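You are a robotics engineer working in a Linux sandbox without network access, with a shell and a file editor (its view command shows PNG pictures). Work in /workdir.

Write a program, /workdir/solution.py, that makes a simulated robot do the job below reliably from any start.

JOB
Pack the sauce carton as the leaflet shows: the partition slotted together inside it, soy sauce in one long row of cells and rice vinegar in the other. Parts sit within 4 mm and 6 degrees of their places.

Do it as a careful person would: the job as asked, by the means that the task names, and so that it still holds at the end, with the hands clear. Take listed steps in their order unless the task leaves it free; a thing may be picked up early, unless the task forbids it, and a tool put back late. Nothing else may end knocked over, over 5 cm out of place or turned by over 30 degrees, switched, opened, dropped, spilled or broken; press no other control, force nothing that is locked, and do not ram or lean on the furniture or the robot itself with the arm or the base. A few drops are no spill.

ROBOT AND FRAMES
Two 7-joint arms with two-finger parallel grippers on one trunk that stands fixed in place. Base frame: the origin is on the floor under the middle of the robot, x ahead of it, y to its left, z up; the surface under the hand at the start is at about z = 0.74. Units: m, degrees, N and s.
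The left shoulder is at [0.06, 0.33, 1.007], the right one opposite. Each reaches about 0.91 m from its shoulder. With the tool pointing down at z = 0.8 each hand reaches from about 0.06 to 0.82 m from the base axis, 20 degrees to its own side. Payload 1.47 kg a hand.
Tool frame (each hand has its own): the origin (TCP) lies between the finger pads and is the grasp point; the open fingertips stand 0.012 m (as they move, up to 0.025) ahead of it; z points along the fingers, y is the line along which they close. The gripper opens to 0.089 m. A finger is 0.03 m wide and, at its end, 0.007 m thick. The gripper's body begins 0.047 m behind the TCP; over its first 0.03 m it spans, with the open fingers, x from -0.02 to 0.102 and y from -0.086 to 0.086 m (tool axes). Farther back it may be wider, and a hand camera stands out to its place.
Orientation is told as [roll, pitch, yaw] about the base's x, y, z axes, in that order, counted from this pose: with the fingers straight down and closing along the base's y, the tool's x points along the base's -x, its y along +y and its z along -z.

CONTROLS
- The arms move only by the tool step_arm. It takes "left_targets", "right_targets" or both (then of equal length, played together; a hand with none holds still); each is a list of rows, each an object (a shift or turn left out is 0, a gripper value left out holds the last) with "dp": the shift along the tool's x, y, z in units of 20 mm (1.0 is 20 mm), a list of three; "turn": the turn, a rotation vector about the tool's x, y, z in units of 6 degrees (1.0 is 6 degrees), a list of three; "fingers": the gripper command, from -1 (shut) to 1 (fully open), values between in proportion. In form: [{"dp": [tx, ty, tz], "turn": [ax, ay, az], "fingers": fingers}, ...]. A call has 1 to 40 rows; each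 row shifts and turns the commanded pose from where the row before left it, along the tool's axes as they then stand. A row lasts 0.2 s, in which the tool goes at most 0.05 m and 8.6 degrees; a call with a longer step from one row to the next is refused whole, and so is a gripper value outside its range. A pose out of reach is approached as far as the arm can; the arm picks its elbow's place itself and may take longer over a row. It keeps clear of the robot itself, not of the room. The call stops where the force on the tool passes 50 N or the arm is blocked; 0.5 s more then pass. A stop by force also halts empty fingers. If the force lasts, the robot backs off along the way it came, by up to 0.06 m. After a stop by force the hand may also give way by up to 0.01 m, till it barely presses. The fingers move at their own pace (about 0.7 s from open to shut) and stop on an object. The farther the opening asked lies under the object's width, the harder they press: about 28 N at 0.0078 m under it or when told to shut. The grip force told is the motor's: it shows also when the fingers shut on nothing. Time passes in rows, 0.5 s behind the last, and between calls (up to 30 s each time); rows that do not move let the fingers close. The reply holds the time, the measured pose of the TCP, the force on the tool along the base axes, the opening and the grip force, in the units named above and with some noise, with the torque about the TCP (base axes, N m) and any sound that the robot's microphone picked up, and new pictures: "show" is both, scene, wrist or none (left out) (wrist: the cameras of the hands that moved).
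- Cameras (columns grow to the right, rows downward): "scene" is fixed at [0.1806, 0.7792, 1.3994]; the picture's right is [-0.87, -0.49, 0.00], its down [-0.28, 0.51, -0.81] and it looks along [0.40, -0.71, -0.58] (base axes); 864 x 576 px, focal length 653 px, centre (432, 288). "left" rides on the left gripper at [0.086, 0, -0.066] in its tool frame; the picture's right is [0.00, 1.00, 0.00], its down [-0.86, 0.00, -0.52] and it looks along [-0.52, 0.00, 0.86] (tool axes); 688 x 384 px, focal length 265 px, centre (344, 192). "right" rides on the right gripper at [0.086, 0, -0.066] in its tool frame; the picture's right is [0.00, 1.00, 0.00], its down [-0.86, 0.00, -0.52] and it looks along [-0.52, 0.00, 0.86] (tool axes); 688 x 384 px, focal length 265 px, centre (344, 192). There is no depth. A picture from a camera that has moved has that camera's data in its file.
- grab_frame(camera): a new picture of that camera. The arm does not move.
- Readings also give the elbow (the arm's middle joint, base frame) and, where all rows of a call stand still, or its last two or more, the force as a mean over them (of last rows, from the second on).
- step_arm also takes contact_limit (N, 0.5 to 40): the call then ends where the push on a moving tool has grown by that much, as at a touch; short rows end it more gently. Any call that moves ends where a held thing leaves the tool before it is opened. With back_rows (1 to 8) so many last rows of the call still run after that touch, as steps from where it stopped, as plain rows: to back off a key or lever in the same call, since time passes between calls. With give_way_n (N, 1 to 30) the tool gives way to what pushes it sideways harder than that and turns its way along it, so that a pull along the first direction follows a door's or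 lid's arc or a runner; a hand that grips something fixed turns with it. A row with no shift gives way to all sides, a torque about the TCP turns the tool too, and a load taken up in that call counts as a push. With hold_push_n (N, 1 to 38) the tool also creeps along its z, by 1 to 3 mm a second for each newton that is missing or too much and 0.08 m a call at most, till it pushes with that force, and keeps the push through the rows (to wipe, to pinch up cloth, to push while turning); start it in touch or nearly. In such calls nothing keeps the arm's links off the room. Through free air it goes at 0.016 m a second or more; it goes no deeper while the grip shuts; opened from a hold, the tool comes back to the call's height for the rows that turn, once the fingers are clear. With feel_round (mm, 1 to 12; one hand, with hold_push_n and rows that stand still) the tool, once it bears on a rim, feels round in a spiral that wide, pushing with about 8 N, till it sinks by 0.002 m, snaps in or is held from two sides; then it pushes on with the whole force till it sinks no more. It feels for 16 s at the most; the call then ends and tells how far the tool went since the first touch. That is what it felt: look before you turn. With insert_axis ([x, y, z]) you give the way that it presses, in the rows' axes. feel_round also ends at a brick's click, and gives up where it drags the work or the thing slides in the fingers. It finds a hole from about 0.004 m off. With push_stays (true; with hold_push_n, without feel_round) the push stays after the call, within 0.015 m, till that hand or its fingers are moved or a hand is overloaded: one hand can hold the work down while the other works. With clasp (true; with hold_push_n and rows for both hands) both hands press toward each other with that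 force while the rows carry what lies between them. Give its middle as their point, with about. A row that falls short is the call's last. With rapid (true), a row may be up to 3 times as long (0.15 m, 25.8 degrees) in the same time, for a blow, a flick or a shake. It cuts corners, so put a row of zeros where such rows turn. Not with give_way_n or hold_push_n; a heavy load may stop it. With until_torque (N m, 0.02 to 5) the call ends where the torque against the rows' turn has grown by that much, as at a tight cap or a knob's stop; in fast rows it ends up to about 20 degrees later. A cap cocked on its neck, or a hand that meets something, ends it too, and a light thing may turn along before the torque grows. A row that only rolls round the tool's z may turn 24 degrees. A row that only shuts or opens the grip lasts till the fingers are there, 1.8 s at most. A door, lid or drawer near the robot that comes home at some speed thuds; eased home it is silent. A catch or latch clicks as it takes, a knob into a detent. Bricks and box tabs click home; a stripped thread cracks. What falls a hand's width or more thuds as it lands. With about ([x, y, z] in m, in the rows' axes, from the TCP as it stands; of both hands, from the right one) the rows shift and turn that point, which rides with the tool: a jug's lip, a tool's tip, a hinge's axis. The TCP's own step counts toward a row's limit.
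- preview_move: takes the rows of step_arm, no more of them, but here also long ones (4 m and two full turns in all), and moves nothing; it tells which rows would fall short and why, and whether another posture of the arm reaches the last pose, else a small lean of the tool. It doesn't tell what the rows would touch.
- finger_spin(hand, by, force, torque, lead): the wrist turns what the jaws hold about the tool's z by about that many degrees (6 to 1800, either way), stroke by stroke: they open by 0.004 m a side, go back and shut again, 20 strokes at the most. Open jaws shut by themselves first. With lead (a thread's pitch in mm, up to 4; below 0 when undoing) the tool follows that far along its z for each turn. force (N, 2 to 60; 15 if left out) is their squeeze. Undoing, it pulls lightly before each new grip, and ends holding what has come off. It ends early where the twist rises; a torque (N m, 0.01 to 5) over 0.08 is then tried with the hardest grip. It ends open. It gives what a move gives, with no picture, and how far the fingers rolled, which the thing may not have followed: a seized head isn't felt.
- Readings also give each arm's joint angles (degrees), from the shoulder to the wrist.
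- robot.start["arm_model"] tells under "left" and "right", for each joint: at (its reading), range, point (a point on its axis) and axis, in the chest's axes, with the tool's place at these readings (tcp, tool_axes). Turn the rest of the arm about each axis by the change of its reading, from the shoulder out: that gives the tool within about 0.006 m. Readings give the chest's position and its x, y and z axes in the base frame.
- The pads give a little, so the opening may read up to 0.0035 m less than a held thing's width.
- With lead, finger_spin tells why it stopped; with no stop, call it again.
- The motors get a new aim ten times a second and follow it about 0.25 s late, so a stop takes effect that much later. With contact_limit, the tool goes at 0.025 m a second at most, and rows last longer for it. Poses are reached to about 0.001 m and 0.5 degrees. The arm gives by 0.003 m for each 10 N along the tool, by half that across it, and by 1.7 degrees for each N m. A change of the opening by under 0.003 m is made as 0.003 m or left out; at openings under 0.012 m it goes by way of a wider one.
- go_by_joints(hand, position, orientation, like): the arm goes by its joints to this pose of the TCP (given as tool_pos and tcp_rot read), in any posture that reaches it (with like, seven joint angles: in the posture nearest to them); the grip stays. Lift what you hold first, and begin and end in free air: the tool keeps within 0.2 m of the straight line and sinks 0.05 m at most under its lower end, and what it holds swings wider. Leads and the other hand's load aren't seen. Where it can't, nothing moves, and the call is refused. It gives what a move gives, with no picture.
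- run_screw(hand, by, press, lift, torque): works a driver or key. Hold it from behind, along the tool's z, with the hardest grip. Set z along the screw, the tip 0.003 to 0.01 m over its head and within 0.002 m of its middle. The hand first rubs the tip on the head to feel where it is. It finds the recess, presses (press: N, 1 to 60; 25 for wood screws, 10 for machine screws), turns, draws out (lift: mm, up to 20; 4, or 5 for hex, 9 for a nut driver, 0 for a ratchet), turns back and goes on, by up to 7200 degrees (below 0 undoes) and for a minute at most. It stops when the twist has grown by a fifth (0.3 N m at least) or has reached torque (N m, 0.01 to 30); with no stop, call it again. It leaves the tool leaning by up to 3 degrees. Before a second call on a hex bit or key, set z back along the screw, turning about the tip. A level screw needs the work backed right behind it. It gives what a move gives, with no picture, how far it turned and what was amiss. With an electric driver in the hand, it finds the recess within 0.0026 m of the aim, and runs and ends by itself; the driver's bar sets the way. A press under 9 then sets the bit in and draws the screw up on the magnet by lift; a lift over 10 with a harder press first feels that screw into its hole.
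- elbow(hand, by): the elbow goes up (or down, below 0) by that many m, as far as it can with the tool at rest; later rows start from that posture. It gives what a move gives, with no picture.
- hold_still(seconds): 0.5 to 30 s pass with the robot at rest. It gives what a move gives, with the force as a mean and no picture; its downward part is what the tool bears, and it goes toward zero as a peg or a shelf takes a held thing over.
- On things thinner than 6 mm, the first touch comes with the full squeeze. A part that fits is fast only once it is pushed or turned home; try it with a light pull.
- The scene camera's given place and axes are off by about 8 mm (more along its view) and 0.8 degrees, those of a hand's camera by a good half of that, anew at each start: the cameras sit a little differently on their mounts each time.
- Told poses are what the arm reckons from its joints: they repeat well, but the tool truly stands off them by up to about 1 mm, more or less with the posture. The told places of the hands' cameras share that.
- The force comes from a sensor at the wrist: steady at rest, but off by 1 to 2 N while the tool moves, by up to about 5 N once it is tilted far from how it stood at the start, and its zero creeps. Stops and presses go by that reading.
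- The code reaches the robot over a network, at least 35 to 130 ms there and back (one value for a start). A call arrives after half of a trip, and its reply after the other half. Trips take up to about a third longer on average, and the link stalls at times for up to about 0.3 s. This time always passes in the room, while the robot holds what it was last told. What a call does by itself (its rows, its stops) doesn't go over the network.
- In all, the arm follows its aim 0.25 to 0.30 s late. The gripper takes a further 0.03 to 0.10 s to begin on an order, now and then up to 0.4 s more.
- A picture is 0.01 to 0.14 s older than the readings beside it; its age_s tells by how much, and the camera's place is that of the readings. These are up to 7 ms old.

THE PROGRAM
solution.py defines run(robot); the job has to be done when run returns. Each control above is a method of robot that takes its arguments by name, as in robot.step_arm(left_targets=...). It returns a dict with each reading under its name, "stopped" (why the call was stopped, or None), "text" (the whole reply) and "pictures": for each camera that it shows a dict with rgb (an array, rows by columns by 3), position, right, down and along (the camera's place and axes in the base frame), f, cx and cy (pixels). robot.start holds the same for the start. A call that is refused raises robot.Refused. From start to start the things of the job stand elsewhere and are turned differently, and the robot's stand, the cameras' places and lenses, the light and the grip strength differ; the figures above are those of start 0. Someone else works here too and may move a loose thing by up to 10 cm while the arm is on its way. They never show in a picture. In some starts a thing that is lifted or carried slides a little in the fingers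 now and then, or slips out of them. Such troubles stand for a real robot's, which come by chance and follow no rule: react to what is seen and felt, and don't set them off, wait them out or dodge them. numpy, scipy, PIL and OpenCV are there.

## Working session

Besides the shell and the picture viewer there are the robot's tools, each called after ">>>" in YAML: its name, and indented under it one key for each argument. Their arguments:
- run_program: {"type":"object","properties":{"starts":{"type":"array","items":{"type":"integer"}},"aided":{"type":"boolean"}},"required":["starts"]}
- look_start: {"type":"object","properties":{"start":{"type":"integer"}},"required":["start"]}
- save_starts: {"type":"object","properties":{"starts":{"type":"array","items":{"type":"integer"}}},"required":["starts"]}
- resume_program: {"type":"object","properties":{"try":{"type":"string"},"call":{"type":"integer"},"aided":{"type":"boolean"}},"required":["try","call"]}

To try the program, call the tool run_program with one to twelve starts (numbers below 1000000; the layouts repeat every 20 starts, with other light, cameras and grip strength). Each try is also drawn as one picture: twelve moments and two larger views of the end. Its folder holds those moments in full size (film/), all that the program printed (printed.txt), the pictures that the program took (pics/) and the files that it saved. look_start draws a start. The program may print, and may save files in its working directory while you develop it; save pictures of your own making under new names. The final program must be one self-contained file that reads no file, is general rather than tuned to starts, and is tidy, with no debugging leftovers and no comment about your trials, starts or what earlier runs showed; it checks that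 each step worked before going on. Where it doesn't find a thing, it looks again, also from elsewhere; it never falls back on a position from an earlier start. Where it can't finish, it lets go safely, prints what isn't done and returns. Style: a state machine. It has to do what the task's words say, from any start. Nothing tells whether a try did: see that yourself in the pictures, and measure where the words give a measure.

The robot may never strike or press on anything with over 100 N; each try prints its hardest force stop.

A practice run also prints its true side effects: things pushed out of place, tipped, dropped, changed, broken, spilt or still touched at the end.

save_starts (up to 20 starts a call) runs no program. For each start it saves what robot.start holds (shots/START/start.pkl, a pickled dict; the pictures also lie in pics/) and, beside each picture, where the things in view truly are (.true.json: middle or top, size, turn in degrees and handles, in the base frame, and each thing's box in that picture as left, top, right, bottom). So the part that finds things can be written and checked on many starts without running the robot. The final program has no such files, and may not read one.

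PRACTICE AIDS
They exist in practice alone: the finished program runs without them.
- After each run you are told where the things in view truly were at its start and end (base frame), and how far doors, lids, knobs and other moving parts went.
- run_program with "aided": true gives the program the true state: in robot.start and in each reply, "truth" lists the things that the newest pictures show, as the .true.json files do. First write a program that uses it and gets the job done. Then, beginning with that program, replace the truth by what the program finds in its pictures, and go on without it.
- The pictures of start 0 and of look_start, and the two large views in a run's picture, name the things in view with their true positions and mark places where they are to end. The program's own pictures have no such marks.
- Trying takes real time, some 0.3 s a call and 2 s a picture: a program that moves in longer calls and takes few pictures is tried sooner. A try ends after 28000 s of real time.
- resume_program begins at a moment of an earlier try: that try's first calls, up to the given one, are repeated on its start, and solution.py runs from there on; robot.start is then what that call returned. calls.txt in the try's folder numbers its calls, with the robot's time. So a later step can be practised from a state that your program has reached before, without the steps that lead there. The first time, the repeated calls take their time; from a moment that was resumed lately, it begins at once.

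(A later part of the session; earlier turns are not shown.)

```bash
cd /workdir/dev; cat src/e_rescue.py; sed -n 1,330p src/f_packer.py
```

```text
# ----------------------------------------------------------------------------------
# Planning how to take up a fallen strip
# ----------------------------------------------------------------------------------
PINCH_OPENING = 0.056
PINCH_WIDTH = 0.0505
FACE_OPENING = 0.022


def top_holds(kind, depth=0.008):
    """Ways to hold a strip by its top edge, from which it can be packed; the middle first."""
    return [Pose(np.array([x, 0, STRIP_HEIGHT - depth]), yaw, pitch).frame.inverse()
            for x in (0, 0.035, -0.035, 0.085, -0.085) if abs(x) < STRIP_LENGTH[kind] / 2
            for pitch in (0, 15, 30, -15) for yaw in (0, 180)]


def corner_holds(kind, depth):
    """Ways to hold a strip by its faces at one of its corners."""
    corners = [(STRIP_HEIGHT - depth, pitch) for pitch in range(30, 121, 15)] + [(depth, pitch) for pitch in range(60, 211, 15)]
    hands = [Pose(np.array([STRIP_LENGTH[kind] / 2 - depth, 0, z]), 0, pitch).frame for z, pitch in corners]
    return [(end @ hand @ wrist).inverse() for hand, end, wrist in itertools.product(hands, EITHER_WAY, EITHER_WAY)]


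def pinch_holds(kind):
    """Ways to pinch a strip that lies on its face: the edge of one finger in the mouth of
    a slot, and that of the other on the end of the strip beside it."""
    slot = np.array([SLOTS[kind][-1], 0, STRIP_HEIGHT * (kind == "long")])
    mouth = Frame(slot, turned(roll=180 * (kind == "long")))
    across, _, inward = turned(pitch=-13).T
    hands = []
    for pitch, down in itertools.product((0, -15, -30, -45, 15, 30), np.array([[0, 1, 0], [0, -1, 0]])):
        tips = Frame(np.array([0.0035, 0, 0.004]) + PINCH_OPENING / 2 * across + CARD / 2 * down,
                     np.column_stack([inward, np.cross(down, inward), down]) @ turned(pitch=pitch))
        hands.append(mouth @ tips @ upright([-FINGER_WIDTH / 2, 0, -fingertip(PINCH_OPENING)]))
    return [(end @ hand @ wrist).inverse() for hand, end, wrist in itertools.product(hands, EITHER_WAY, EITHER_WAY)]


@dataclass
class Rescue:
    """A way to take up a fallen strip, and the carry that follows. With a `meeting`
    (the strip's frame there), the other hand takes it over for that carry."""
    arm: Arm
    part: Part
    held: Frame
    pinch: bool
    carry: Carry = None
    meeting: Frame = None

    @property
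    def opening(self):
        return PINCH_OPENING if self.pinch else FACE_OPENING

    def is_held(self):
        return is_holding(self.arm, PINCH_WIDTH if self.pinch else CARD)

    def way_in(self):
        """The hand's poses on its way to the strip; the last is the grasp."""
        pick = self.arm.unwound(pose_of(self.part.frame @ self.held.inverse(), 0))
        if not self.pinch:
            return [pick.shifted(-0.06 * pick.frame.R[:, 2]), pick]
        edgewise = unit(at_height(pick.frame.R[:, 0], 0))
        inward = self.part.frame.R[:, 2] * (-1 if self.part.kind == "long" else 1)
        outside = pick.shifted(-0.008 * np.sign(edgewise @ inward) * edgewise)
        return [outside.shifted(0.06 * UP), outside, pick]

    def way_out(self):
        """The shift that frees the strip: along its slots if these are steep, else straight up."""
        axis = self.part.frame.R[:, 2]
        return LIFT * (axis * np.sign(axis[2]) if abs(axis[2]) > 0.7 else UP)

    def cost(self):
        """Steep fingers are better, so is the nearer arm, and a pinched strip is best held under the camera."""
        out_of_sight = self.pinch and self.held.to_world(STRIP_HEIGHT / 2 * UP)[0] < 0
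        return round(self.way_in()[0].frame.R[2, 2], 1) + 0.2 * gap(self.arm.shoulder, self.part.frame.p) + 0.3 * out_of_sight

    def is_open(self, world, margin):
        """Whether the hand can get to the strip and away with it. A pinch goes right down
        to what the strip lies on, so it is judged a little above that."""
        path = self.way_in()
        path.append(path[-1].shifted(self.way_out()))
        if path[0].frame.R[2, 2] > -0.5 or min(map(self.arm.slack, path)) < 0.01:
            return False
        balls = gripper_balls(self.opening)
        balls[:, 3] += np.where(balls[:, 3] > 0.01, margin, 0.002)
        path = [pose.shifted(0.004 * self.pinch * UP) for pose in path]
        return world.without(self.part).clearance_along(path, balls) >= 0


def plan_meeting(world, rescue, other_arm, held):
    """The strip's frame for a handover in the air: both hands slant down to it alike,
    each from its own side. None if they would be in each other's way."""
    giver, taker = rescue.held.inverse(), held.inverse()
    first, second = moved_balls(giver, gripper_balls(rescue.opening)), moved_balls(taker, gripper_balls(0.030))
    gaps = np.linalg.norm(first[:, None, :3] - second[:, :3], axis=2) - first[:, None, 3] - second[:, 3]
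    a, b = giver.R[:, 2], taker.R[:, 2]
    if gaps.min() < 0.008 or a @ b < -0.5:
        return None
    for swing, x in itertools.product((0, 25, -25), (0.42, 0.36)):
        axes = Rotation.align_vectors([-UP, heading(swing - 90 * rescue.arm.sign)], unit(np.array([a + b, a - b])))[0].as_matrix()
        frame = Frame(np.array([x, 0, 1.03]) - axes @ (giver.p + taker.p) / 2, axes)
        poses = [(arm, arm.unwound(pose_of(frame @ hand, 0))) for arm, hand in ((rescue.arm, giver), (other_arm, taker))]
        if (all(arm.slack(pose) > 0.02 and abs(arm.wind(pose) - 180) < 110 for arm, pose in poses)
                and world.clearance(moved_balls(frame, np.vstack([first, second]))) > 0.03):
            return frame
    return None


def rescues(world, arms, part, seat):
    """The ways to take a fallen strip to a seat, or without one to a free spot; best first."""
    rest = world.without(part)
    spots = free_spots(rest, (0.45, 0.0))
    spots.sort(key=lambda spot: -min(rest.distance(at_height(spot.p, 1.0)[None] - 0.14 * UP)[0], 0.11))

    def carry_for(arm, held):
        """Should the strip not go into its seat, it is set down on the free spot."""
        def can_place(frame, seat):
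            return placings(rest, arm, Part(part.kind, frame), held, frame, seat)

        if seat and not can_place(seat.frame(world.carton), seat):
            return None
        spot = next((spot for spot in spots[:60] if can_place(spot, None)), None)
        return spot and Carry(arm, Part(part.kind, spot), held, None, spot, seat)

    def open_ways(holds, pinch, margin):
        ways = [Rescue(arm, part, held, pinch) for held in holds for arm in arms]
        return (way for way in sorted(ways, key=Rescue.cost) if way.is_open(world, margin))

    for margin in (0.012, 0.005):
        for way in itertools.chain(*(open_ways(top_holds(part.kind, depth), False, margin) for depth in (0.008, -0.008))):
            way.carry = carry_for(way.arm, way.held)
            if way.carry:
                yield way
        for way in itertools.chain(*(open_ways(corner_holds(part.kind, depth), False, margin) for depth in (0.010, 0.0)),
                                   open_ways(pinch_holds(part.kind), True, margin)):
            taker = next(arm for arm in arms if arm is not way.arm)
            for held in top_holds(part.kind):
                way.meeting = plan_meeting(rest, way, taker, held)
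                way.carry = way.meeting and carry_for(taker, held)
                if way.carry:
                    yield way
                    break


def plan_rescue(world, arms, skip):
    """The next fallen strip to take up, the highest first, passing over `skip` ways that
    have been tried. One whose turn has not come is moved only if it is at the carton."""
    seat = world.open_seats()[0]
    for part in sorted((part for part in world.parts if part.fallen), key=lambda part: -part.middle[2]):
        points = moved_balls(part.frame, part.balls())[:, :3]
        if part.kind == seat.kind or box_distance(points, world.carton, CARTON).min() < 0.03:
            ways = list(itertools.islice(rescues(world, arms, part, seat if part.kind == seat.kind else None), skip + 1))
            if ways:
                return ways[-1]
    return None


# ----------------------------------------------------------------------------------
# The state machine
# ----------------------------------------------------------------------------------
class State(Enum):
    SET_OUT = auto()        # both arms to their rest poses
    SURVEY = auto()         # look over the table; find the carton, the holder and the leaflet
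    EXAMINE = auto()        # look closer, calibrate the cameras, take stock of the parts
    CHOOSE = auto()         # plan the next step of the leaflet
    PULL_CARTON = auto()    # slide the empty carton into reach
    SEEK = auto()           # look for a strip that has fallen
    GATHER = auto()         # take it up
    HAND_OVER = auto()      # pass it to the other hand, which takes it by its top edge
    PICK = auto()
    CARRY = auto()
    INSERT = auto()
    RELEASE = auto()
    CHECK = auto()          # see that the part is in its place
    RECOVER = auto()        # get clear after a setback
    INSPECT = auto()        # look over the full carton
    FINISH = auto()         # let go of anything held, and clear the hands
    DONE = auto()


# Rounds of table points to look at, each with the wrist's wind. A later round is made
# only while something is missing.
SURVEY_ROUNDS = [
    (180, {"right": [(0.45, -0.50), (0.79, -0.38), (0.62, -0.10), (0.44, -0.20)],
           "left": [(0.45, 0.43), (0.70, 0.40), (0.77, 0.08), (0.46, 0.06)]}),
    (215, {"right": [(0.42, -0.28), (0.68, -0.60), (0.76, -0.12)], "left": [(0.44, 0.24), (0.74, 0.42), (0.64, -0.06)]}),
    (140, {"right": [(0.44, -0.58), (0.66, -0.30), (0.60, 0.06)], "left": [(0.46, 0.54), (0.68, 0.24), (0.46, 0.04)]}),
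]
CARTON_VIEWS = [(75, 12, 0.27), (180, 20, 0.25), (285, 12, 0.27)]     # wind, pitch, distance
SPARE_VIEWS = [(120, 25, 0.29), (240, 25, 0.29), (180, 35, 0.31)]
HOLDER_VIEWS = [[(180, 20, 0.27), (95, 15, 0.25)], [(220, 15, 0.22), (130, 15, 0.22)], [(260, 10, 0.20), (160, 25, 0.22)]]
RING = (60, 120, 180, 240, 300)         # winds for looking at something from all sides
RETRY_SHIFTS = (0, 0.002, -0.002, 0.004, -0.004)    # along a strip, for each try to put it down
SLOT_PLAY = 12                          # mm that the top of a strip may lean out of its slot
PLACE_TOLERANCE = 0.0035
TURN_TOLERANCE = 4.5
MAX_SETBACKS = 25


class Packer:
    def __init__(self, robot):
        self.robot = robot
        self.arms = [Arm(robot, "left"), Arm(robot, "right")]
        self.arm = self.arms[0]     # the one at work; the other one rests
        self.world = World()
        self.views = []
        self.rounds = 0             # of looking, since anything was last moved
        self.setbacks = 0
        self.job = None
        self.grip = None
        self.rescue = None
        self.rescues_tried = 0      # since a part was last packed
        self.lost_at = None         # where a part last left the hand
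        self.to_seek = []           # the kinds of the strips that are neither in the holder nor in their seats
        self.blocked = 0            # times that the held part has failed to go in
        self.faults = []

    def run(self):
        state = State.SET_OUT
        while state is not State.DONE:
            try:
                state = getattr(self, state.name.lower())()
            except (Setback, self.robot.Refused) as setback:
                print(f"{state.name}: {setback}")
                self.setbacks += 1
                state = State.RECOVER if self.setbacks <= MAX_SETBACKS + 3 else State.FINISH

    # ---- Moving and looking --------------------------------------------------------
    def load(self, arm):
        """The grip or the rescue whose part this arm holds, if any."""
        if self.grip and arm is self.job.arm:
            return self.grip
        return self.rescue if self.rescue and arm is self.rescue.arm and self.rescue.is_held() else None

    def travel(self, arm, goal, opening=None):
        laden = self.load(arm)
        balls = laden_balls(laden.part, laden.held) if laden else gripper_balls(max(arm.opening, opening or 0))
        path = route(self.world, arm, arm.aim, goal, balls, SLIDE_ROOM if laden else 0.0)
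        if not path:
            raise Setback(f"the {arm.side} arm has no free way")
        # Down among the bottles the hand goes by feel, in case something is not where it is thought to be.
        depth = TABLE + BOTTLE_HEIGHT + 0.005 - lowest(moved_balls(goal.frame, balls))
        above = highest(arm, goal, min([arm.aim, *path][-2].p[2], goal.p[2] + depth))
        arm.go(*path[:-1], above, opening=opening)
        if not same_pose(above, goal) and arm.go(goal, touch=8):
            raise Setback(f"the {arm.side} hand met something on its way down")
        arm.raise_elbow()

    def rest(self, arm):
        self.travel(arm, arm.rest_pose(arm.aim.pitch if self.load(arm) else 0.0))

    def use(self, arm):
        if arm is not self.arm:
            self.rest(self.arm)
        self.arm = arm

    def look_at(self, arm, target, ways):
        """Pictures of the target, in those of the ways (wind, pitch, distance) that the arm can take."""
        views = []
        for pose in filter(None, (viewpoint(self.world, arm, target, *way) for way in ways)):
            self.use(arm)
            self.travel(arm, pose, FULL_OPENING)
            views.append(arm.look())
        return views

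    def free_arms(self):
        """The arms that hold nothing, the one at work first."""
        arms = [arm for arm in self.arms if not self.load(arm)]
        return sorted(arms, key=lambda arm: arm is not self.arm)

    def hulls(self, *without):
        """What may hide things, the part in the hand included."""
        held = Part(self.grip.part.kind, self.job.arm.tool @ self.grip.held).hulls() if self.grip else []
        return self.world.without(*without).hulls() + held

    def refit_carton(self, views, window, support=0.6):
        """Place the carton anew, in those directions that the pictures fix well; False
        if it is not within `window` mm of where it was."""
        before = self.world.carton
        fit = fit_outline(views, RIM, before, self.hulls(), (window, window, window / 2))
        if fit.seen >= 12 and fit.support > support:
            change = before.inverse() @ fit.frame
            self.world.move_carton(nudged(before, np.array([*change.p[:2] * 1000, change.yaw]) * (fit.doubt < 0.5)))
        return fit.seen < 12 or fit.support > support

    def refit_holder(self, views, window):
        """Place the holder anew, and the strips in it along with it."""
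        world = self.world
        fit = fit_outline(views, HOLDER_TOP, world.holder, self.hulls(), (window, window, window / 2))
        if fit.seen >= 12 and fit.support > 0.4:
            for part in world.loose(*STRIP_LENGTH):
                part.frame = part.frame if part.fallen else fit.frame @ world.holder.inverse() @ part.frame
            world.holder = fit.frame

    def check_bystanders(self, view):
        """A setback if the picture shows bare table where a loose bottle should stand."""
        for part in self.world.loose(*SAUCES):
            core = part.frame.to_world([[0, 0, z] for z in np.arange(0.02, 0.14, 0.01)])
            if (colour_at([view], "table", core, self.hulls(part)) or 0) > 0.6:
                raise Setback(f"a {NAMES[part.kind]} has moved")

    def needs(self, *kinds):
        """How many parts of these kinds are neither packed, nor held, nor found."""
        held = self.grip is not None and self.grip.part.kind in kinds
        return sum(seat.kind in kinds for seat in self.world.open_seats()) - len(self.world.loose(*kinds)) - held

    def strips_to_go(self):
        return any(seat.kind in STRIP_LENGTH for seat in self.world.open_seats())

    def look_again(self, missing):
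        if self.rounds < len(SURVEY_ROUNDS):
            return State.SURVEY
        self.faults.append(missing)
        return State.FINISH

    # ---- Finding the things --------------------------------------------------------
    def set_out(self):
        for arm in self.arms:
            arm.straighten()
        return State.SURVEY

    def survey(self):
        world = self.world
        if self.rounds == 0:
            self.views = []
        wind, points = SURVEY_ROUNDS[self.rounds]
        for arm in self.free_arms():
            for point in points[arm.side]:
                self.views += self.look_at(arm, at_height(point, TABLE), [(wind, 31, 0.47)])
        self.rounds += 1
        holder = find_box(self.views, HOLDER, HOLDER_TOP)
        if not holder and self.strips_to_go():
            return self.look_again("the strip holder was not found")
        world.holder = holder or world.holder
        contents = [world.carton.to_local(hull) for part in world.packed() for hull in part.hulls()]
        carton = find_box(self.views, CARTON, RIM, contents, world.holder)
        if not carton:
            return self.look_again("the carton was not found")
        world.move_carton(carton)
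        world.leaflet = find_leaflet(self.views) or world.leaflet
        return State.EXAMINE

    def examine(self):
        world, close = self.world, []
        for arm in self.free_arms():
            nearest_to_holder = arm is min(self.arms, key=lambda arm: gap(arm.shoulder, world.holder.p))
            views = []
            if not arm.calibrated or not close:
                views += self.look_at(arm, world.carton.p + CARTON[2] * UP, CARTON_VIEWS)
            if self.strips_to_go() and nearest_to_holder:
                views += self.look_at(arm, world.holder.p + STRIP_HEIGHT * UP, HOLDER_VIEWS[self.rounds - 1])
            if not arm.calibrated:
                views += self.calibrate(arm, views)
            close += views
        if not self.refit_carton(close, 16, 0.4):
            return self.look_again("the carton was not found")
        if self.grip:
            return State.CARRY
        self.take_stock(self.views + close, close)
        return State.CHOOSE

    def calibrate(self, arm, close):
        """Calibrate a hand's camera; returns the pictures that it took in addition."""
        world, more = self.world, []
        for ways in ([], SPARE_VIEWS):
            more += self.look_at(arm, world.carton.p + CARTON[2] * UP, ways)
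            views = [view for view in self.views if view.side == arm.side] + close + more
            mount = calibrate(views, [(RIM, world.carton), (HOLDER_TOP, world.holder)], self.hulls())
            if mount:
                arm.mount, arm.calibrated = mount, True
                return more
        raise Setback(f"the {arm.side} camera does not see enough of the carton")

    def take_stock(self, views, close):
        world = self.world
        world.parts = world.packed() if len(world.packed()) > 1 else []     # by itself, the long strip may have tipped
        world.leaflet = find_leaflet(views) or world.leaflet
        world.bare = find_bare_table(views)
        for seat in world.open_seats():
            if seat.kind == world.open_seats()[0].kind:
                frame = sight(close, Part(seat.kind, seat.frame(world.carton)), self.hulls(), 3)
                world.parts += [Part(seat.kind, frame, seat)] if frame else []
        if self.strips_to_go():
            self.refit_holder(close, 16)
            fillings = [[sight_slot(close, holder, *slot, 3 if self.rounds == 1 else SLOT_PLAY) for slot in HOLDER_SLOTS]
                        for holder in (world.holder, world.holder @ upright(ORIGIN, 180))]
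            world.parts += max(([part for part in filling if part] for filling in fillings), key=len)
        self.to_seek = [kind for kind in STRIP_LENGTH for _ in range(self.needs(kind))]
        hulls = self.hulls()
        for kind in SAUCES:
            found = [part for part in find_standing(views, kind, hulls)
                     if all(gap(part.frame.p, other.frame.p) > 0.02 for other in world.packed() if not other.is_strip)]
            world.parts += found[:self.needs(kind)]
        for kind in SAUCES:
            world.parts += find_lying(views, kind, self.hulls(), self.needs(kind)) if self.needs(kind) else []

    # ---- Choosing ------------------------------------------------------------------
    def choose(self):
        world = self.world
        if not world.open_seats():
            return State.INSPECT
        if self.to_seek:
            return State.SEEK
        self.rescue = plan_rescue(world, self.arms, self.rescues_tried // 2)
        if self.rescue:
            return State.GATHER
        if (self.needs(*STRIP_LENGTH) or self.needs(*SAUCES) and self.rounds) and self.rounds < len(SURVEY_ROUNDS):
            return State.SURVEY
        if not world.packed() and not seats_in_reach(world, self.arms, world.carton, 0.006):
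            return State.PULL_CARTON
        self.job = plan_packing(world, self.arms)
        if not self.job:
            kind = world.open_seats()[0].kind
            return self.look_again(f"the next {NAMES[kind]} " + ("is out of reach" if world.loose(kind) else "was not found"))
        return State.PICK

    def pull_carton(self):
        """Hook the shut fingers behind a wall and draw the carton along."""
        plan = plan_pull(self.world, self.arms)
        if not plan:
            return self.look_again("the carton is out of reach")
        arm, pose, shift = plan
        self.use(arm)
        self.rounds = 0
        self.travel(arm, pose.shifted(LOOK_RISE * UP), 0.0)
        before = self.world.carton
        if not self.refit_carton([arm.look()], 8) or gap(before.p, self.world.carton.p) > 0.005:
            raise Setback("the carton has moved")
        if arm.go(pose, pose.shifted(shift), touch=8):
            raise Setback("the carton does not slide")
        back = pose.shifted(shift - 0.008 * unit(shift))
        arm.go(back, back.shifted(LOOK_RISE * UP), speed=0.08)
        return State.SURVEY

    # ---- A fallen strip ------------------------------------------------------------
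    def seek(self):
        """Look from all sides where the strip was lost, in later rounds round the carton
        and the holder, and then closer at whatever looks like it."""
        world = self.world
        face = Face(self.to_seek.pop(0))
        places = [world.holder.p if self.lost_at is None else self.lost_at, world.carton.p, world.holder.p]
        place = at_height(places[max(self.rounds - 1, 0)], TABLE + 0.05)
        arm = min(self.arms, key=lambda arm: gap(arm.shoulder, place) - 0.1 * arm.sign)
        views = self.views[-8:] + self.look_at(arm, place, [(wind, -10, 0.32) for wind in RING])
        for frame in find_fallen([EdgeView(view, known_lines(world)) for view in views], face, world):
            close = self.look_at(arm, frame.to_world(STRIP_HEIGHT / 2 * UP), [facing(arm, frame, wind) for wind in RING])
            frame, score = face.refine([EdgeView(view, known_lines(world)) for view in close or views], frame, [4] * 6)
            self.note(frame, score)
            stands = score > 0.2 and frame.lean < 30 and sight(close, Part(face.kind, frame), self.hulls(), 3)
            if (score > 0.35 or stands) and face.is_possible(world, frame.p[None], frame.R[None])[0]:
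                world.parts.append(Part(face.kind, frame, fallen=True))
                break
        return State.CHOOSE

    def gather(self):
        rescue = self.rescue
        arm, part = rescue.arm, rescue.part
        self.use(arm)
        self.rounds, self.job, self.lost_at = 0, None, part.frame.p
        self.rescues_tried += 1
        self.travel(arm, rescue.way_in()[0], rescue.opening)
        if rescue.pinch:
            self.pinch()
        else:
            self.reach_in(arm, rescue.way_in()[-1])
        if not rescue.is_held():
            raise Setback(f"the fingers missed the fallen {NAMES[part.kind]}")
        self.world.parts.remove(part)
        if not rescue.meeting:
            self.take_on(rescue.carry)
        if arm.go(arm.aim.shifted(rescue.way_out()), touch=8):
            raise Setback(f"the fallen {NAMES[part.kind]} is caught")
        return State.HAND_OVER if rescue.meeting else State.CARRY

    def reach_in(self, arm, pose):
        """Go along the fingers to a grasp of a strip's faces, and shut them."""
        arm.settle(pose.shifted(-0.04 * pose.frame.R[:, 2]))
        if arm.go(arm.corrected(pose), touch=4) and arm.miss(pose) > 0.008:
            raise Setback("the hand met something on its way to the strip")
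        arm.set_fingers(0.0)

    def pinch(self):
        """Come down beside the strip as far as what it lies on, slide one finger into the slot, and shut."""
        rescue, arm, part = self.rescue, self.rescue.arm, self.rescue.part
        frame, score = Face(part.kind).refine([EdgeView(arm.look())], part.frame, [1.5, 0.1, 1.5, 0.1, 1.5, 0.1])
        self.note(frame, score)
        part.frame = frame if score > 0.3 else part.frame
```

```bash
cd /workdir/dev; sed -n 331,700p src/f_packer.py; cat wrap.py; cat /tmp/cfg.py
```

```text
        _, outside, pick = rescue.way_in()
        arm.settle(outside.shifted(0.015 * UP))
        touched = arm.go(arm.corrected(outside.shifted(-0.002 * UP)), touch=3)
        rise = (arm.tool.p[2] - pick.p[2] + 0.001 * touched) * UP
        if rise[2] > 0.006:
            raise Setback("the hand met something on its way down beside the strip")
        arm.settle(outside.shifted(rise))
        arm.go(arm.corrected(outside.toward(pick, 1.2).shifted(rise)), speed=0.02, touch=4)
        arm.set_fingers(0.0)

    def hand_over(self):
        rescue, carry = self.rescue, self.rescue.carry
        giver, taker = rescue.arm, carry.arm
        self.travel(giver, giver.unwound(pose_of(rescue.meeting @ rescue.held.inverse(), 0)))
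        view, strip = giver.look(), giver.tool @ rescue.held
        if not rescue.is_held():
            raise Setback(f"the {NAMES[carry.part.kind]} has slipped out")
        if rescue.pinch:
            frame, score = Face(carry.part.kind).refine([EdgeView(view)], strip, [1.5, 1.5, 1.5, 3, 2, 1])
            self.note(frame, score)
            strip = frame if score > 0.3 else strip
        grasp = taker.unwound(pose_of(strip @ carry.held.inverse(), 0))
        taker.go(grasp.shifted(-0.12 * grasp.frame.R[:, 2]), grasp.shifted(-0.06 * grasp.frame.R[:, 2]), opening=0.030)
        self.reach_in(taker, grasp)
        if not is_holding(taker, CARD):
            raise Setback(f"the {taker.side} hand missed the {NAMES[carry.part.kind]}")
        giver.set_fingers(giver.opening + 0.004 if rescue.pinch else FACE_OPENING)
        back = giver.aim.shifted(-0.012 * giver.tool.R[:, 2])
        giver.go(back, speed=0.03)
        giver.go(back.shifted(-0.07 * giver.tool.R[:, 2]))
        self.take_on(carry)
        self.rest(giver)
        return State.CARRY

    def take_on(self, carry):
        self.job, self.arm, self.rescue = carry, carry.arm, None
        self.grip, self.blocked = Grip(carry.part, carry.held, carry.arm.look()), 0

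    def give_up_rescue(self):
        """Put a strip that is in the fingers back where it lay, and let go of it."""
        rescue, self.rescue = self.rescue, None
        arm, taker = rescue.arm, rescue.carry.arm
        if rescue.meeting and gap(taker.tool.p, rescue.meeting.p) < 0.25:
            if is_holding(taker, CARD) and not rescue.is_held():
                return self.take_on(rescue.carry)
            taker.set_fingers(0.030)
            taker.go(taker.aim.shifted(-0.08 * taker.tool.R[:, 2]), taker.rest_pose())
        if not rescue.is_held():
            self.lost_at = arm.tool.p
        elif arm.miss(rescue.way_in()[-1]) > 0.01:
            self.travel(arm, rescue.way_in()[-1].shifted(rescue.way_out()))
            arm.go(rescue.way_in()[-1], touch=3)
        arm.set_fingers(rescue.opening)

    def note(self, frame, score):
        pass

    # ---- Handling one part ---------------------------------------------------------
    def pick(self):
        job, world = self.job, self.world
        arm, part = job.arm, job.part
        self.use(arm)
        self.rounds = 0
        self.travel(arm, job.pick.shifted(LOOK_RISE * UP), jaw_width(part, job.held))
        view = arm.look()
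        self.locate(part, view)
        self.check_bystanders(view)
        pick = min(hand_poses(arm, part, job.held, part.frame), key=lambda pose: abs(pose.yaw - job.pick.yaw))
        if not is_free(world.without(part), arm, pick, 0.04, arm.opening, 0.0):
            raise Setback(f"the {NAMES[part.kind]} can't be taken as planned")
        arm.settle(pick.shifted(0.04 * UP))
        if arm.go(arm.corrected(pick), touch=6):
            raise Setback(f"the hand met something on its way down to the {NAMES[part.kind]}")
        arm.set_fingers(0.0)
        view = arm.look()
        if not self.is_holding(part):
            raise Setback(f"the fingers missed the {NAMES[part.kind]}")
        part.frame = pick.frame @ job.held
        off = arm.tool.p - pick.p
        hand = replace(pick, p=arm.tool.p - (off @ pick.frame.R[:, 1]) * pick.frame.R[:, 1], pitch=arm.pose.pitch)
        self.grip, self.blocked = Grip(part, hand.frame.inverse() @ part.frame, view), 0
        world.parts.remove(part)
        arm.go(arm.aim.shifted(LIFT * UP), speed=0.05)
        return State.CARRY

    def locate(self, part, view):
        """Place the part anew from the picture taken just over it."""
        if part.is_lying:
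            time_to_roll = [view, self.arm.look()]
            found = [find_lying([view], part.kind, self.hulls(part), 1) for view in time_to_roll]
            middles = [parts[0].frame.to_world(0.07 * UP) for parts in found if parts] + [part.frame.to_world(0.07 * UP)]
            frame = found[1][0].frame if len(middles) == 3 and np.ptp(middles, axis=0).max() < 0.02 else None
        elif part.is_strip and box_distance(part.frame.p[None], self.world.holder, HOLDER)[0] < 0:
            self.refit_holder([view], 5)
            frame = sight([view], part, self.hulls(part), SLOT_PLAY)
            if frame and gap(frame.p, part.frame.p) > 0.003:    # it leans in its slot; the fingers will right it
                frame = part.frame
        else:
            frame = sight([view], part, self.hulls(part), 10 if part.is_strip else 18)
        if not frame:
            raise Setback(f"the {NAMES[part.kind]} is not where it was")
        part.frame = frame

    def is_holding(self, part):
        return is_holding(self.job.arm, CARD if part.is_strip else 2 * (BOTTLE_RADIUS if part.is_lying else CAP_RADIUS))

    def follow_part(self):
        """Take a picture and see how the part sits in the fingers. One that hangs badly
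        is taken back to where it stood, to be gripped anew."""
        job, grip = self.job, self.grip
        view = job.arm.look()
        if not self.is_holding(grip.part):
            raise Setback(f"the {NAMES[grip.part.kind]} has slipped out")
        if not grip.part.is_lying and not (grip.follow(view) and abs(grip.tilt) < 4 and grip.slide < 0.02):
            self.turn_back()
        return view

    def turn_back(self):
        if self.job.seat:
            self.job.seat, self.job.target, self.blocked = None, self.grip.part.frame, 0

    def placing(self):
        """The hand's pose that puts the held part in its place, as things stand now."""
        job, grip = self.job, self.grip
        if job.seat:
            job.target = job.seat.frame(self.world.carton)
        poses = placings(self.world, job.arm, grip.part, grip.held, job.target, job.seat)
        if not poses:
            raise Setback(f"the {NAMES[grip.part.kind]} can't be put in its place")
        if gap(job.arm.aim.p, poses[0].p) < 0.015:
            return min(poses, key=lambda pose: abs(pose.yaw - job.arm.aim.yaw))
        return poses[0]

    def carry(self):
        job, arm = self.job, self.job.arm
        self.use(arm)
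        self.follow_part()
        seat, hover = job.seat, self.placing().shifted(hover_rise(job.part, job.seat) * UP)
        self.travel(arm, highest(arm, hover, hover.p[2] + SLIDE_ROOM))
        view = self.follow_part()
        if seat and not self.refit_carton([view], 6):
            self.rounds = 0
            self.setbacks += 1
            return State.SURVEY
        return State.INSERT if job.seat is seat else State.CARRY

    def insert(self):
        """Lower the part until it touches. If that is too early, go up and aim anew."""
        job, grip, arm = self.job, self.grip, self.job.arm
        part, place = grip.part, self.placing()
        hover = place.shifted(hover_rise(part, job.seat) * UP)
        lower = {"long": self.lower_long, "short": self.lower_short}.get(part.kind, self.lower) if job.seat else self.lower
        if lower(place, hover.shifted(-0.008 * UP)):
            return State.RELEASE
        self.blocked += 1
        arm.go(arm.aim.at_height(hover.p[2]), speed=0.05)
        if self.blocked == len(RETRY_SHIFTS):
            self.blocked = 0
            raise Setback(f"the {NAMES[part.kind]} does not go down into its place")
        return State.CARRY

    def feel_down(self, place, *path):
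        """Go along the path until something touches; how high over its place that leaves the hand."""
        arm = self.job.arm
        arm.go(*map(arm.corrected, path), touch=2.5 if self.grip.part.is_strip else 4.0)
        return arm.tool.p[2] - place.p[2]

    def lower(self, place, above):
        """Straight down. The touch may come a little early, if the part has slid in the fingers."""
        part = self.grip.part
        shift = RETRY_SHIFTS[self.blocked] * heading(place.yaw) if part.is_strip else ORIGIN
        self.job.arm.settle(above.shifted(shift))
        height = self.feel_down(place, place.shifted(shift - (0.014 if part.is_lying else 0.006) * UP))
        return height < (0.012 if part.is_strip else 0.030)

    def lower_long(self, place, above):
        """The long strip has a millimetre to spare at each end. Dip one end in, bring it
        up against its wall, and only then level the strip."""
        arm, held, rim = self.job.arm, self.grip.held, CARTON[2] - CARD
        seated = place.frame @ held

        def hand(along, rise, tilt):
            return pose_of(seated @ Frame(np.array([along, 0, rise]), turned(pitch=tilt)) @ held.inverse(), place.yaw)

        arm.settle(hand(-0.005, above.p[2] - place.p[2] + 0.004, 4))
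        if self.feel_down(place, hand(-0.005, rim, 4)) > rim + 0.003:
            return False
        arm.go(*map(arm.corrected, [hand(0.003, rim, 4), hand(0.002, rim - 0.002, 3)]), speed=0.02)
        self.world.move_carton(Frame(seated.to_world([0.002, 0, -CARD]), self.world.carton.R))
        return self.feel_down(place, hand(0.002, rim - 0.010, 0), hand(0.002, -0.006, 0)) < 0.012

    def lower_short(self, place, above):
        """Come down beside the crossing, where the short strip's slot straddles the long
        strip and keeps it upright, and slide along to the long strip's slot. It then goes
        down until the fingers meet the long strip."""
        arm, half = self.job.arm, STRIP_HEIGHT / 2
        shift = RETRY_SHIFTS[self.blocked] * heading(place.yaw)
        beside = shift + 0.010 * heading(place.yaw + 90)
        arm.settle(above.shifted(beside))
        height = self.feel_down(place, place.shifted(beside + (half - 0.004) * UP))
        self.heights = [height]
        if height > half + 0.010:
            return False
        arm.settle(place.shifted(beside + (height + 0.003) * UP))
        final = self.feel_down(place, place.shifted(shift + (height + 0.003) * UP), place.shifted(shift - 0.004 * UP))
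        self.heights += [final]
        return final < height - 0.005

    def release(self):
        job, arm, part = self.job, self.job.arm, self.job.part
        if part.kind == "long" and job.seat:
            self.let_stand(arm, part)
        falls = part.kind == "short" and job.seat
        arm.set_fingers(0.016 if falls else jaw_width(part, job.held))
        self.grip = None
        part.frame = job.target
        self.world.parts.append(part)
        arm.go(highest(arm, arm.aim, arm.aim.p[2] + (0.04 if falls else LOOK_RISE)), speed=0.08)
        if falls:
            self.press_home(arm)
        return State.CHECK

    def let_stand(self, arm, part):
        """The long strip stands on its 4 mm edge and tips easily. Ease the fingers open
        round it, and shut them again for as long as it comes to rest against one."""
        standing = upright(at_height((arm.tool @ self.grip.held).p, TABLE + CARD), arm.pose.yaw)

        def offset():
            fit = fit_outline([arm.look()], STRIP_TOP["long"], standing, window=(0, 9, 0))
            return standing.to_local(fit.frame.p)[1] if fit.support > 0.5 else np.nan

        held_at = offset()
        for attempt in range(14):
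            for opening, seconds in ((0.007, 2.0), (0.0125, 1.5)):
                arm.set_fingers(opening)
                arm.wait(seconds)
            first = offset()
            if abs(first - held_at) < 0.0022 and abs(offset() - first) < 0.0004:
                return
            arm.set_fingers(0.0)
            if attempt % 2:
                down = arm.aim
                arm.go(down.shifted(0.004 * UP), speed=0.04)
                arm.go(down.shifted(-0.003 * UP), touch=2.5)
        raise Setback("the long strip does not stand by itself")

    def press_home(self, arm):
        """Press lightly on the crossing, and feel that the short strip is all the way down."""
        arm.set_fingers(0.0)
        above = arm.aim
        flush = above.shifted((PARTITION_TOP - lowest(moved_balls(above.frame, gripper_balls(0.0)))) * UP)
        arm.go(flush.shifted(-0.003 * UP), touch=3.0)
        self.proud = arm.tool.p[2] - flush.p[2]
        arm.go(above, speed=0.08, opening=0.030)

    def check(self):
        job, arm, part = self.job, self.job.arm, self.job.part
        view = arm.look()
        if job.seat:
            if not self.refit_carton([view], 8):
                raise Setback("the carton has moved")
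            part.frame = job.seat.frame(self.world.carton)
        frame = sight([view], part, self.hulls(part), 8)
        if not frame:
            self.lost_at = part.frame.p
            raise Setback(f"the {NAMES[part.kind]} does not stand where it was put")
        part.frame = frame
        if job.seat:
            if self.is_seated(part, job.seat):
                part.seat, self.rescues_tried = job.seat, 0
            else:
                print(f"CHECK: the {NAMES[part.kind]} is off its place")
                self.setbacks += 1
                if part.kind == "short":
                    part.seat = job.seat
        self.check_bystanders(view)
        return State.CHOOSE

    def is_seated(self, part, seat):
        place = seat.frame(self.world.carton)
        turn = abs(wrap(part.frame.yaw - place.yaw, 180)) if part.is_strip else 0.0
        return gap(part.frame.p, place.p) < PLACE_TOLERANCE and turn < TURN_TOLERANCE

    # ---- Setbacks and the end ------------------------------------------------------
    def recover(self):
        arm = self.arm
        arm.wait(1.5)
        self.rounds = 0
        if self.rescue:
            self.give_up_rescue()
            arm = self.arm
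        if self.grip and not self.is_holding(self.grip.part):
            self.grip, self.lost_at = None, self.job.arm.tool.p
        if not self.load(arm) and self.job and arm is self.job.arm and arm.read("grasp_force") > 10:
            arm.set_fingers(jaw_width(self.job.part, self.job.held))
        arm.go(highest(arm, arm.aim, 1.0), speed=0.08)
        arm.raise_elbow()
        if not self.grip:
            return State.SURVEY if self.setbacks <= MAX_SETBACKS else State.FINISH
        self.grip.failures += 1
        if self.grip.failures >= 2 or self.setbacks > MAX_SETBACKS:
            self.turn_back()
        return State.CARRY

    def inspect(self):
        world = self.world
        views = self.look_at(self.arm, world.carton.p + STRIP_HEIGHT * UP, [(180, 31, 0.27), (130, 25, 0.27), (230, 25, 0.27)])
        if not self.refit_carton(views, 6):
            raise Setback("the carton has moved")
        self.faults = []
        for part in world.packed():
            frame = sight(views, part, self.hulls(part), 6) or (part.is_strip and part.frame)
            if not frame or not self.is_seated(Part(part.kind, frame), part.seat):
                self.faults.append(f"a {NAMES[part.kind]} is not seen in its place")
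        return State.FINISH

    def finish(self):
        for step in (self.let_go, *(lambda arm=arm: self.rest(arm) for arm in self.arms)):
            try:
                step()
            except (Setback, self.robot.Refused) as setback:
                print(f"FINISH: {setback}")
        left = [NAMES[seat.kind] for seat in self.world.open_seats()]
        self.faults += [f"{left.count(name)} x {name} not packed" for name in NAMES.values() if name in left]
        print("Not done: " + "; ".join(self.faults) if self.faults else "The carton is packed.")
        return State.DONE

    def let_go(self):
        """Set down what is still held, straight below, and open the fingers."""
        if self.grip:
            arm, grip, self.grip = self.job.arm, self.grip, None
            arm.go(arm.aim.shifted((TABLE - (arm.tool @ grip.held).p[2]) * UP), touch=3.0)
            arm.set_fingers(jaw_width(grip.part, grip.held))
            arm.go(highest(arm, arm.aim, 1.0), speed=0.08)


def run(robot):
    Packer(robot).run()


# ---- development wrapper (not part of the solution) ----
import pickle, time, traceback
KIND={'long partition strip':'long','short partition strip':'short','soy sauce bottle':'soy','rice vinegar bottle':'vinegar'}
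DROP=dict(which=(),end=False)
def run(robot):
    log=open('log.txt','w'); shots=[]; st={'truth':robot.start.get('truth',[]),'t':0,'state':''}; seen={}
    def P(*a): print(*a,file=log,flush=True)
    class Proxy:
        start=robot.start; Refused=robot.Refused
        def __getattr__(s,n):
            def f(**k):
                r=getattr(robot,n)(**k); st['truth']=r.get('truth',[]); st['t']=r.get('t',st['t']); st['n']=st.get('n',0)+1
                if r.get('stopped') and 'as much as was asked' not in r['stopped']: P('      stop:',r['stopped'][:150])
                if 'heard' in r['text']: P('      ',[l for l in r['text'].split('\n') if 'heard' in l])
                return r
            return f
    look0=Arm.look
    def look(a):
        v=look0(a); pic=dict(a.reading['pictures'][a.side]); pic['rgb']=cv2.imencode('.png',pic['rgb'])[1]
        shots.append(dict(cam=a.side,tag=st['state'],pic=pic,truth=st['truth'],p=a.tool.p,R=a.tool.R,w=a.opening,mount=(a.mount.p,a.mount.R),t=st['t'])); return v
    Arm.look=look
    pk=Packer(Proxy())
    rng=np.random.default_rng(int(abs(robot.start['left_tool_pos'][0])*1e4+abs(robot.start['right_tool_pos'][1])*1e8+robot.start['pictures']['left']['rgb'].sum()))
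    drops=[int(rng.choice(w)) for w in DROP['which']]; send0=Arm.send
    def send(a,rows,**o):
        if st['state'].startswith('carry') and pk.grip and len(rows)>5 and not o and len(pk.world.packed()) in drops and pk.job.seat:
            drops.remove(len(pk.world.packed())); k=int(rng.integers(1,len(rows)-2)); rows=[dict(r) for r in rows[:k+3]]
            rows[k]['fingers']=2*(a.opening+0.012)/FULL_OPENING-1
            send0(a,rows); send0(a,[{'fingers':-1},{},{}]); st['dropped']=True; P('   DROP',pk.grip.part.kind,'row',k,np.round(a.tool.p,3),'call',st['n']); return 'dropped on purpose'
        return send0(a,rows,**o)
    Arm.send=send
    def tf(t): return upright(np.array(t['centre'])-t['size'][2]/2*UP,t['yaw'])
    def near(kind,p): 
        c=[t for t in st['truth'] if KIND.get(t['name'])==kind]
        return min(c,key=lambda t:np.linalg.norm(tf(t).p-p)) if c else None
    def err(part,seat):
        c=[t for t in st['truth'] if 'carton' in t['name']]; t=near(part.kind,part.frame.p)
        est=seat.frame(pk.world.carton); s='seen %s'%np.round(est.to_local(part.frame.p)[:2]*1e3,1)+(' %.1f'%wrap(part.frame.yaw-est.yaw,180) if part.is_strip else '')
        if not c or not t: return s
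        C=upright(at_height(c[0]['centre'],TABLE),pk.world.carton.yaw+wrap(c[0]['yaw']-pk.world.carton.yaw,180)); f=seat.frame(C)
        return s+' TRUE %s tilt %d'%(np.round(f.to_local(tf(t).p)*1e3,1),t['tilt'])+(' yaw %d'%wrap(t['yaw']-f.yaw,180) if part.is_strip else '')
    def note(frame,score):
        c=frame.to_world(0.045*UP); T=[t for s_ in shots[-3:] for t in s_['truth'] if 'partition' in t['name']]
        t=min(T,key=lambda t:np.linalg.norm(t['centre']-c)) if T else None
        P('      fit %.2f lean %d'%(score,frame.lean),np.round(c,3),t and ('err',np.round((c-t['centre'])*1e3,1),t['tilt']),'shot',len(shots)-1)
    pk.note=note
    def hook(name):
        f=getattr(pk,name)
        def g():
            st['state']=name+(' '+pk.job.part.kind if pk.job and name in('pick','carry','insert','release','check') else ''); t0=time.process_time(); n0=len(shots)
            try: r=f()
            except Exception as e:
                P(f'  !! {name} t={st["t"]} call {st.get("n")} shot {len(shots)-1}: {e!r}',np.round(pk.arm.tool.p,3)); raise
            W=pk.world; j=pk.job
            if name in('survey','examine'): P(name,'t',st['t'],'cpu %.1f'%(time.process_time()-t0),'shots',n0,len(shots)-1,'carton',W.carton and (np.round(W.carton.p[:2],3),round(W.carton.yaw)),{k:len(W.loose(k)) for k in NAMES},'packed',len(W.packed()),'lying',sum(p.is_lying for p in W.parts),'leaflet',W.leaflet is not None,'->',r.name)
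            elif name=='choose' and r is State.GATHER:
                q=pk.rescue; p=q.way_in()[-1]; P('  rescue',q.part.kind,q.arm.side,'pinch' if q.pinch else 'corner' if q.meeting else 'top','wind %d p %d r %d'%(q.arm.wind(p),p.pitch,p.roll),'cpu %.1f'%(time.process_time()-t0),'call',st['n'])
            elif name in('seek','gather','hand_over'): P('  '+name,'->',r.name,'cpu %.1f'%(time.process_time()-t0),'shots',n0,len(shots)-1,'call',st['n'],[a.opening for a in pk.arms])
            elif name=='choose' and r is State.PICK: P(j.part.kind,np.round(j.part.frame.p[:2],3),j.seat and (j.seat.along,),j.arm.side,'pitch %d wind %d'%(round(j.pick.pitch),j.arm.wind(j.pick)),'t',st['t'],'call',st['n'],'shot',len(shots))
            elif name=='carry' and pk.grip and (abs(pk.grip.slide)>0.0015 or abs(pk.grip.tilt)>0.7 or r is not State.INSERT): P('    carry slide %.1f tilt %.1f score %.2f'%(pk.grip.slide*1e3,pk.grip.tilt,getattr(pk.grip,'score',9)),r.name,'shot',len(shots)-1)
            elif name=='insert' and r is not State.RELEASE: P('    blocked',pk.blocked,'shot',len(shots)-1,'call',st['n'])
            elif name=='release' and len(shots)-n0>3: P('    stand looks',len(shots)-n0)
            elif name=='check' and j.seat: P('    ',err(j.part,j.seat),'proud %.1f'%(pk.proud*1e3)+str(np.round(np.array(pk.heights)*1e3,1)) if j.part.kind=='short' else '','' if j.part.seat else 'NOT SEATED')
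            elif name=='inspect': P('inspect',pk.faults,'shot',len(shots)-1); [P('   end',p.kind,err(p,p.seat)) for p in W.packed()]
            elif name in('recover','pull_carton','finish') or (name=='choose' and r is not State.INSPECT): P(name,'->',r.name,'t',st['t'],pk.faults)
            if st.get('dropped') and name=='examine':
                st['dropped']=False; T={}
                for s_ in shots[-14:]:
                    for t in s_['truth']: T[(t['name'],tuple(np.round(t['centre'],2)))]=t
                for t in T.values():
                    if t['tilt']>4: P('   FALLEN',t['name'],t['centre'],'yaw',t['yaw'],'tilt',t['tilt'],'call',st['n'])
                if DROP['end'] is True or DROP['end']=='fallen' and any(t['tilt']>4 for t in T.values()): return State.DONE
            if name=='check' and DROP['end'] not in(True,False,'fallen') and not drops and len(W.packed())>=DROP['end']: return State.DONE
            return r
        setattr(pk,name,g)
    for s in State:
        if s is not State.DONE: hook(s.name.lower())
    try: pk.run()
    except Exception: P(traceback.format_exc()); print('CRASH')
    import resource; P('peak MB',resource.getrusage(resource.RUSAGE_SELF).ru_maxrss//1024)
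    pickle.dump(shots,open('shots.pkl','wb'))
DROP=dict(which=[[k] for k in range(4,12)],end='fallen')
import builtins
print=lambda *a,**k: builtins.print(*a,**k) if k or 'on purpose' not in str(a) else None
```

```bash
cd /workdir/dev; cat env.py; cat /tmp/t16.py; cat brief.sh; cat exp.sh exp_head.py; cat sub.py; ls /workdir; ls /workdir/tries 2>/dev/null | tail -5; df -h /workdir | tail -1
```

```text
import sys,pickle,json,glob,time,os
sys.path.insert(0,'/workdir/dev')
from shots import *
_parts=sorted(glob.glob('/workdir/dev/src/*.py'))
open('/tmp/built.py','w').write(''.join(open(f).read() for f in _parts))
sys.path.insert(0,'/tmp')
from built import *
np.set_printoptions(suppress=True,linewidth=170)
def tframe(t): return upright(np.array(t['centre'])-t['size'][2]/2*UP,t['yaw'])
def tfind(T,name): return [t for t in T if name in t['name']]
RUNS=['runs/007_start1','runs/007_start2']+[f'runs/014_start{n}' for n in range(103,111)]
KIND={'long partition strip':'long','short partition strip':'short','soy sauce bottle':'soy','rice vinegar bottle':'vinegar'}
def tworld(*Ts):
    W=World()
    for T in Ts:
        for t in T:
            if 'carton' in t['name']: W.carton=tframe(t)
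            elif 'holder' in t['name']: W.holder=tframe(t)
            elif 'leaflet' in t['name']: W.leaflet=upright(at_height(t['centre'],TABLE),t['yaw'])@upright([0,-0.0965,0])
            elif not any(np.linalg.norm(p.frame.p-tframe(t).p)<0.01 for p in W.parts): W.parts.append(Part(KIND[t['name']],tframe(t)))
    return W
def mvec(m): return np.r_[m.p*1e3,Rotation.from_matrix(m.R).as_rotvec(degrees=True)]
def delta(a,b,per=180): return np.r_[a.to_local(b.p)[:2]*1e3,wrap(b.yaw-a.yaw,per)]
def draw(v,items,gamma=0.6):
    im=(np.clip((v.rgb/255.)**gamma,0,1)*255).astype(np.uint8); im=cv2.resize(im,None,fx=2,fy=2,interpolation=cv2.INTER_CUBIC)
    for pts,col in items:
        for u in v.project(pts):
            if np.abs(u).max()<3000: cv2.circle(im,tuple(np.rint(u*2+0.5).astype(int)),1,col,-1)
    return im

NOM=Frame(np.array([0.0863,0,-0.066]),Rotation.from_matrix([[0,-0.8549,-0.5188],[1,0,0],[0,-0.5188,0.8549]]).as_matrix())
def mk(s,m=NOM): return View(s['pic'],Frame(s['p'],s['R']),s['w'],m,s['cam'])
def mounts(run,S=None):
    f='/tmp/mount_'+run.replace('/','_')+'.pkl'
    if not os.path.exists(f):
        S=S or load(run); pre=[s for s in S if s['tag'] in('survey','carton','holder')]; W=tworld(*[s['truth'] for s in pre]); M={}
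        for cam in ('left','right'):
            m=calibrate([mk(s) for s in pre if s['cam']==cam],[(RIM,W.carton),(HOLDER_TOP,W.holder)],W.hulls())
            m=m[0] if isinstance(m,tuple) else m; M[cam]=(m.p,m.R)
        pickle.dump(M,open(f,'wb'))
    return {k:Frame(*v) for k,v in pickle.load(open(f,'rb')).items()}

class Rb: pass
def layout(n):
    rb=Rb(); rb.start=pickle.load(open(f'shots/{n}/start.pkl','rb')); T=[]
    for m in (n%20,n%20+20):
        for f in glob.glob(f'shots/{m}/pics/*.true.json'): T.append(json.load(open(f))['things'])
    return rb,tworld(*T)

def real(run):
    S=load(run); M={c:Frame(*[s for s in S if s['cam']==c][-1]['mount']) for c in('left','right')}
    return S,[mk(s,M[s['cam']]) for s in S]

def after(run):
    """the views of the last survey+examine"""
    S,V=real(run); k=len(S)
    while k and S[k-1]['tag'] in('survey','examine'): k-=1
    return S[k:],V[k:]
def fallen(S):
    T={}
    for s in S:
        for t in s['truth']:
            if t['tilt']>4: T[t['name']+str(np.round(t['centre'],2))]=t
    return list(T.values())
def crop(v,c,items=(),h=150,gamma=0.6):
    im=draw(v,items,gamma); x,y=(v.project(c)*2).astype(int)
    return cv2.copyMakeBorder(im,h,h,h,h,0)[y:y+2*h,x:x+2*h]
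def state(run):
    S,V=after(run); T=[t for s in S for t in s['truth']]; F=fallen(S)
    W=tworld([t for t in T if t['tilt']<=4])
    return S,V,W,F
STATES=[f'runs/024_start{n}' for n in range(124,136)]
def crop(v,c,items=(),h=150,gamma=0.6):
    im=draw(v,items,gamma); x,y=np.clip((v.project(c)*2).astype(int),0,[im.shape[1]-1,im.shape[0]-1])
    return cv2.copyMakeBorder(im,h,h,h,h,0)[y:y+2*h,x:x+2*h]
BOT=['runs/023_start120','runs/023_start121']+[f'runs/033_start{n}' for n in (152,153,154,155,156,157,158,159,160,163)]
def bottle_state(run):
    """Packer with the world as the program would have it before take_stock, the views and the fallen truths"""
    S,V=after(run); k=max(i for i in range(len(S)) if i==0 or S[i]['tag']=='survey' and S[i-1]['tag']=='examine'); S,V=S[k:],V[k:]
    T=[t for s in S for t in s['truth']]; W=tworld([t for t in T if t['tilt']<=4]); c=W.carton; W.parts,parts=[],W.parts; W.move_carton(c)
    for p in parts:
        for seat in SEATS:
            if seat.kind==p.kind and gap(seat.frame(W.carton).p,p.frame.p)<0.007: p.seat=seat; W.parts.append(p)
    pk=Packer.__new__(Packer); rb,_=layout(0); pk.arms=[Arm(rb,'left'),Arm(rb,'right')]; pk.world=W; pk.grip=None; pk.rounds=1; pk.rescue=None
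    return pk,V,[v for s,v in zip(S,V) if s['tag']=='examine'],fallen(S)
exec(open('/workdir/dev/env.py').read())
out={}
for run in BOT:
    pk,V,close,F=bottle_state(run); pk.take_stock(V,close); W=pk.world; t0=time.time()
    print(run[-3:],[(t['centre'],t['tilt']) for t in F],'needs',pk.needs(*SAUCES),end=' ')
    for p in W.parts:
        if p.is_lying:
            W2=replace(W,parts=[q for q in W.parts if q is p or q.seat or q.kind!=p.kind or True]); 
            spots=free_spots(W.without(p),p.frame.p)[:60:2]
            plan=next(filter(None,(plan_carry(W,pk.arms[::-1],p,s) for s in spots)),None)
            print('| lying',np.round(p.middle,3),plan and (plan.arm.side,round(plan.pick.pitch),round(plan.arm.wind(plan.pick))),'%.1fs'%(time.time()-t0),end=' ')
    print(); out[run]=W
pickle.dump(out,open('/tmp/botworlds.pkl','wb'))
#!/bin/bash
for d in /workdir/runs/$1_*; do echo "== $(basename $d)"; grep -v -E '^(long|short|soy|vinegar) |^     seen|^   end|^finish|^inspect \[\]|^survey.*shots 0 7.*EXAMINE|^examine.*1, .short.: 3, .soy.: 4, .vinegar.: 4' $d/log.txt | cut -c1-${2:-170}; grep -E '^     seen' $d/log.txt | python3 -c "
import sys,re,numpy as np
m=0
for l in sys.stdin:
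    r=re.search(r'TRUE \[(.*?)\]',l)
    if r: m=max(m,np.linalg.norm([float(x) for x in r.group(1).split()]))
print('   max err %.1f'%m)"; done
#!/bin/bash
cd /workdir; cat dev/src/*.py dev/exp_head.py $1 > solution.py


import pickle
def attach(robot):
    """arms for a resumed run"""
    st=dict(robot.start); base=pickle.load(open('/workdir/shots/0/start.pkl','rb'))
    class R: 
        Refused=robot.Refused
        def __getattr__(s,n): return getattr(robot,n)
    r=R(); r.start=base; arms=[Arm(r,'left'),Arm(r,'right')]
    rd=robot.hold_still(seconds=0.5)
    for a in arms:
        a.reading=rd; a.aim=pose_of(a.tool,a.yaw_for(a.tool.p,a.read('joint angles')[6]+180))
    return arms
LOG=open('log.txt','w')
def P(*a,**k): print(*a,file=LOG,flush=True,**k)
def TT(r,name): return [t for t in r['truth'] if name in t['name']]
def tfr(t): return upright(np.array(t['centre'])-t['size'][2]/2*UP,t['yaw'])
np.set_printoptions(suppress=True,linewidth=170)
def sub(f,a,b):
    f='/workdir/dev/'+f if not f.startswith('/') else f
    s=open(f).read(); assert s.count(a)==1,(f,a,s.count(a)); open(f,'w').write(s.replace(a,b))
dev
pics
runs
shots
solution.py
start0
/dev/vda        252G  7.4G   74G  10% /
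```

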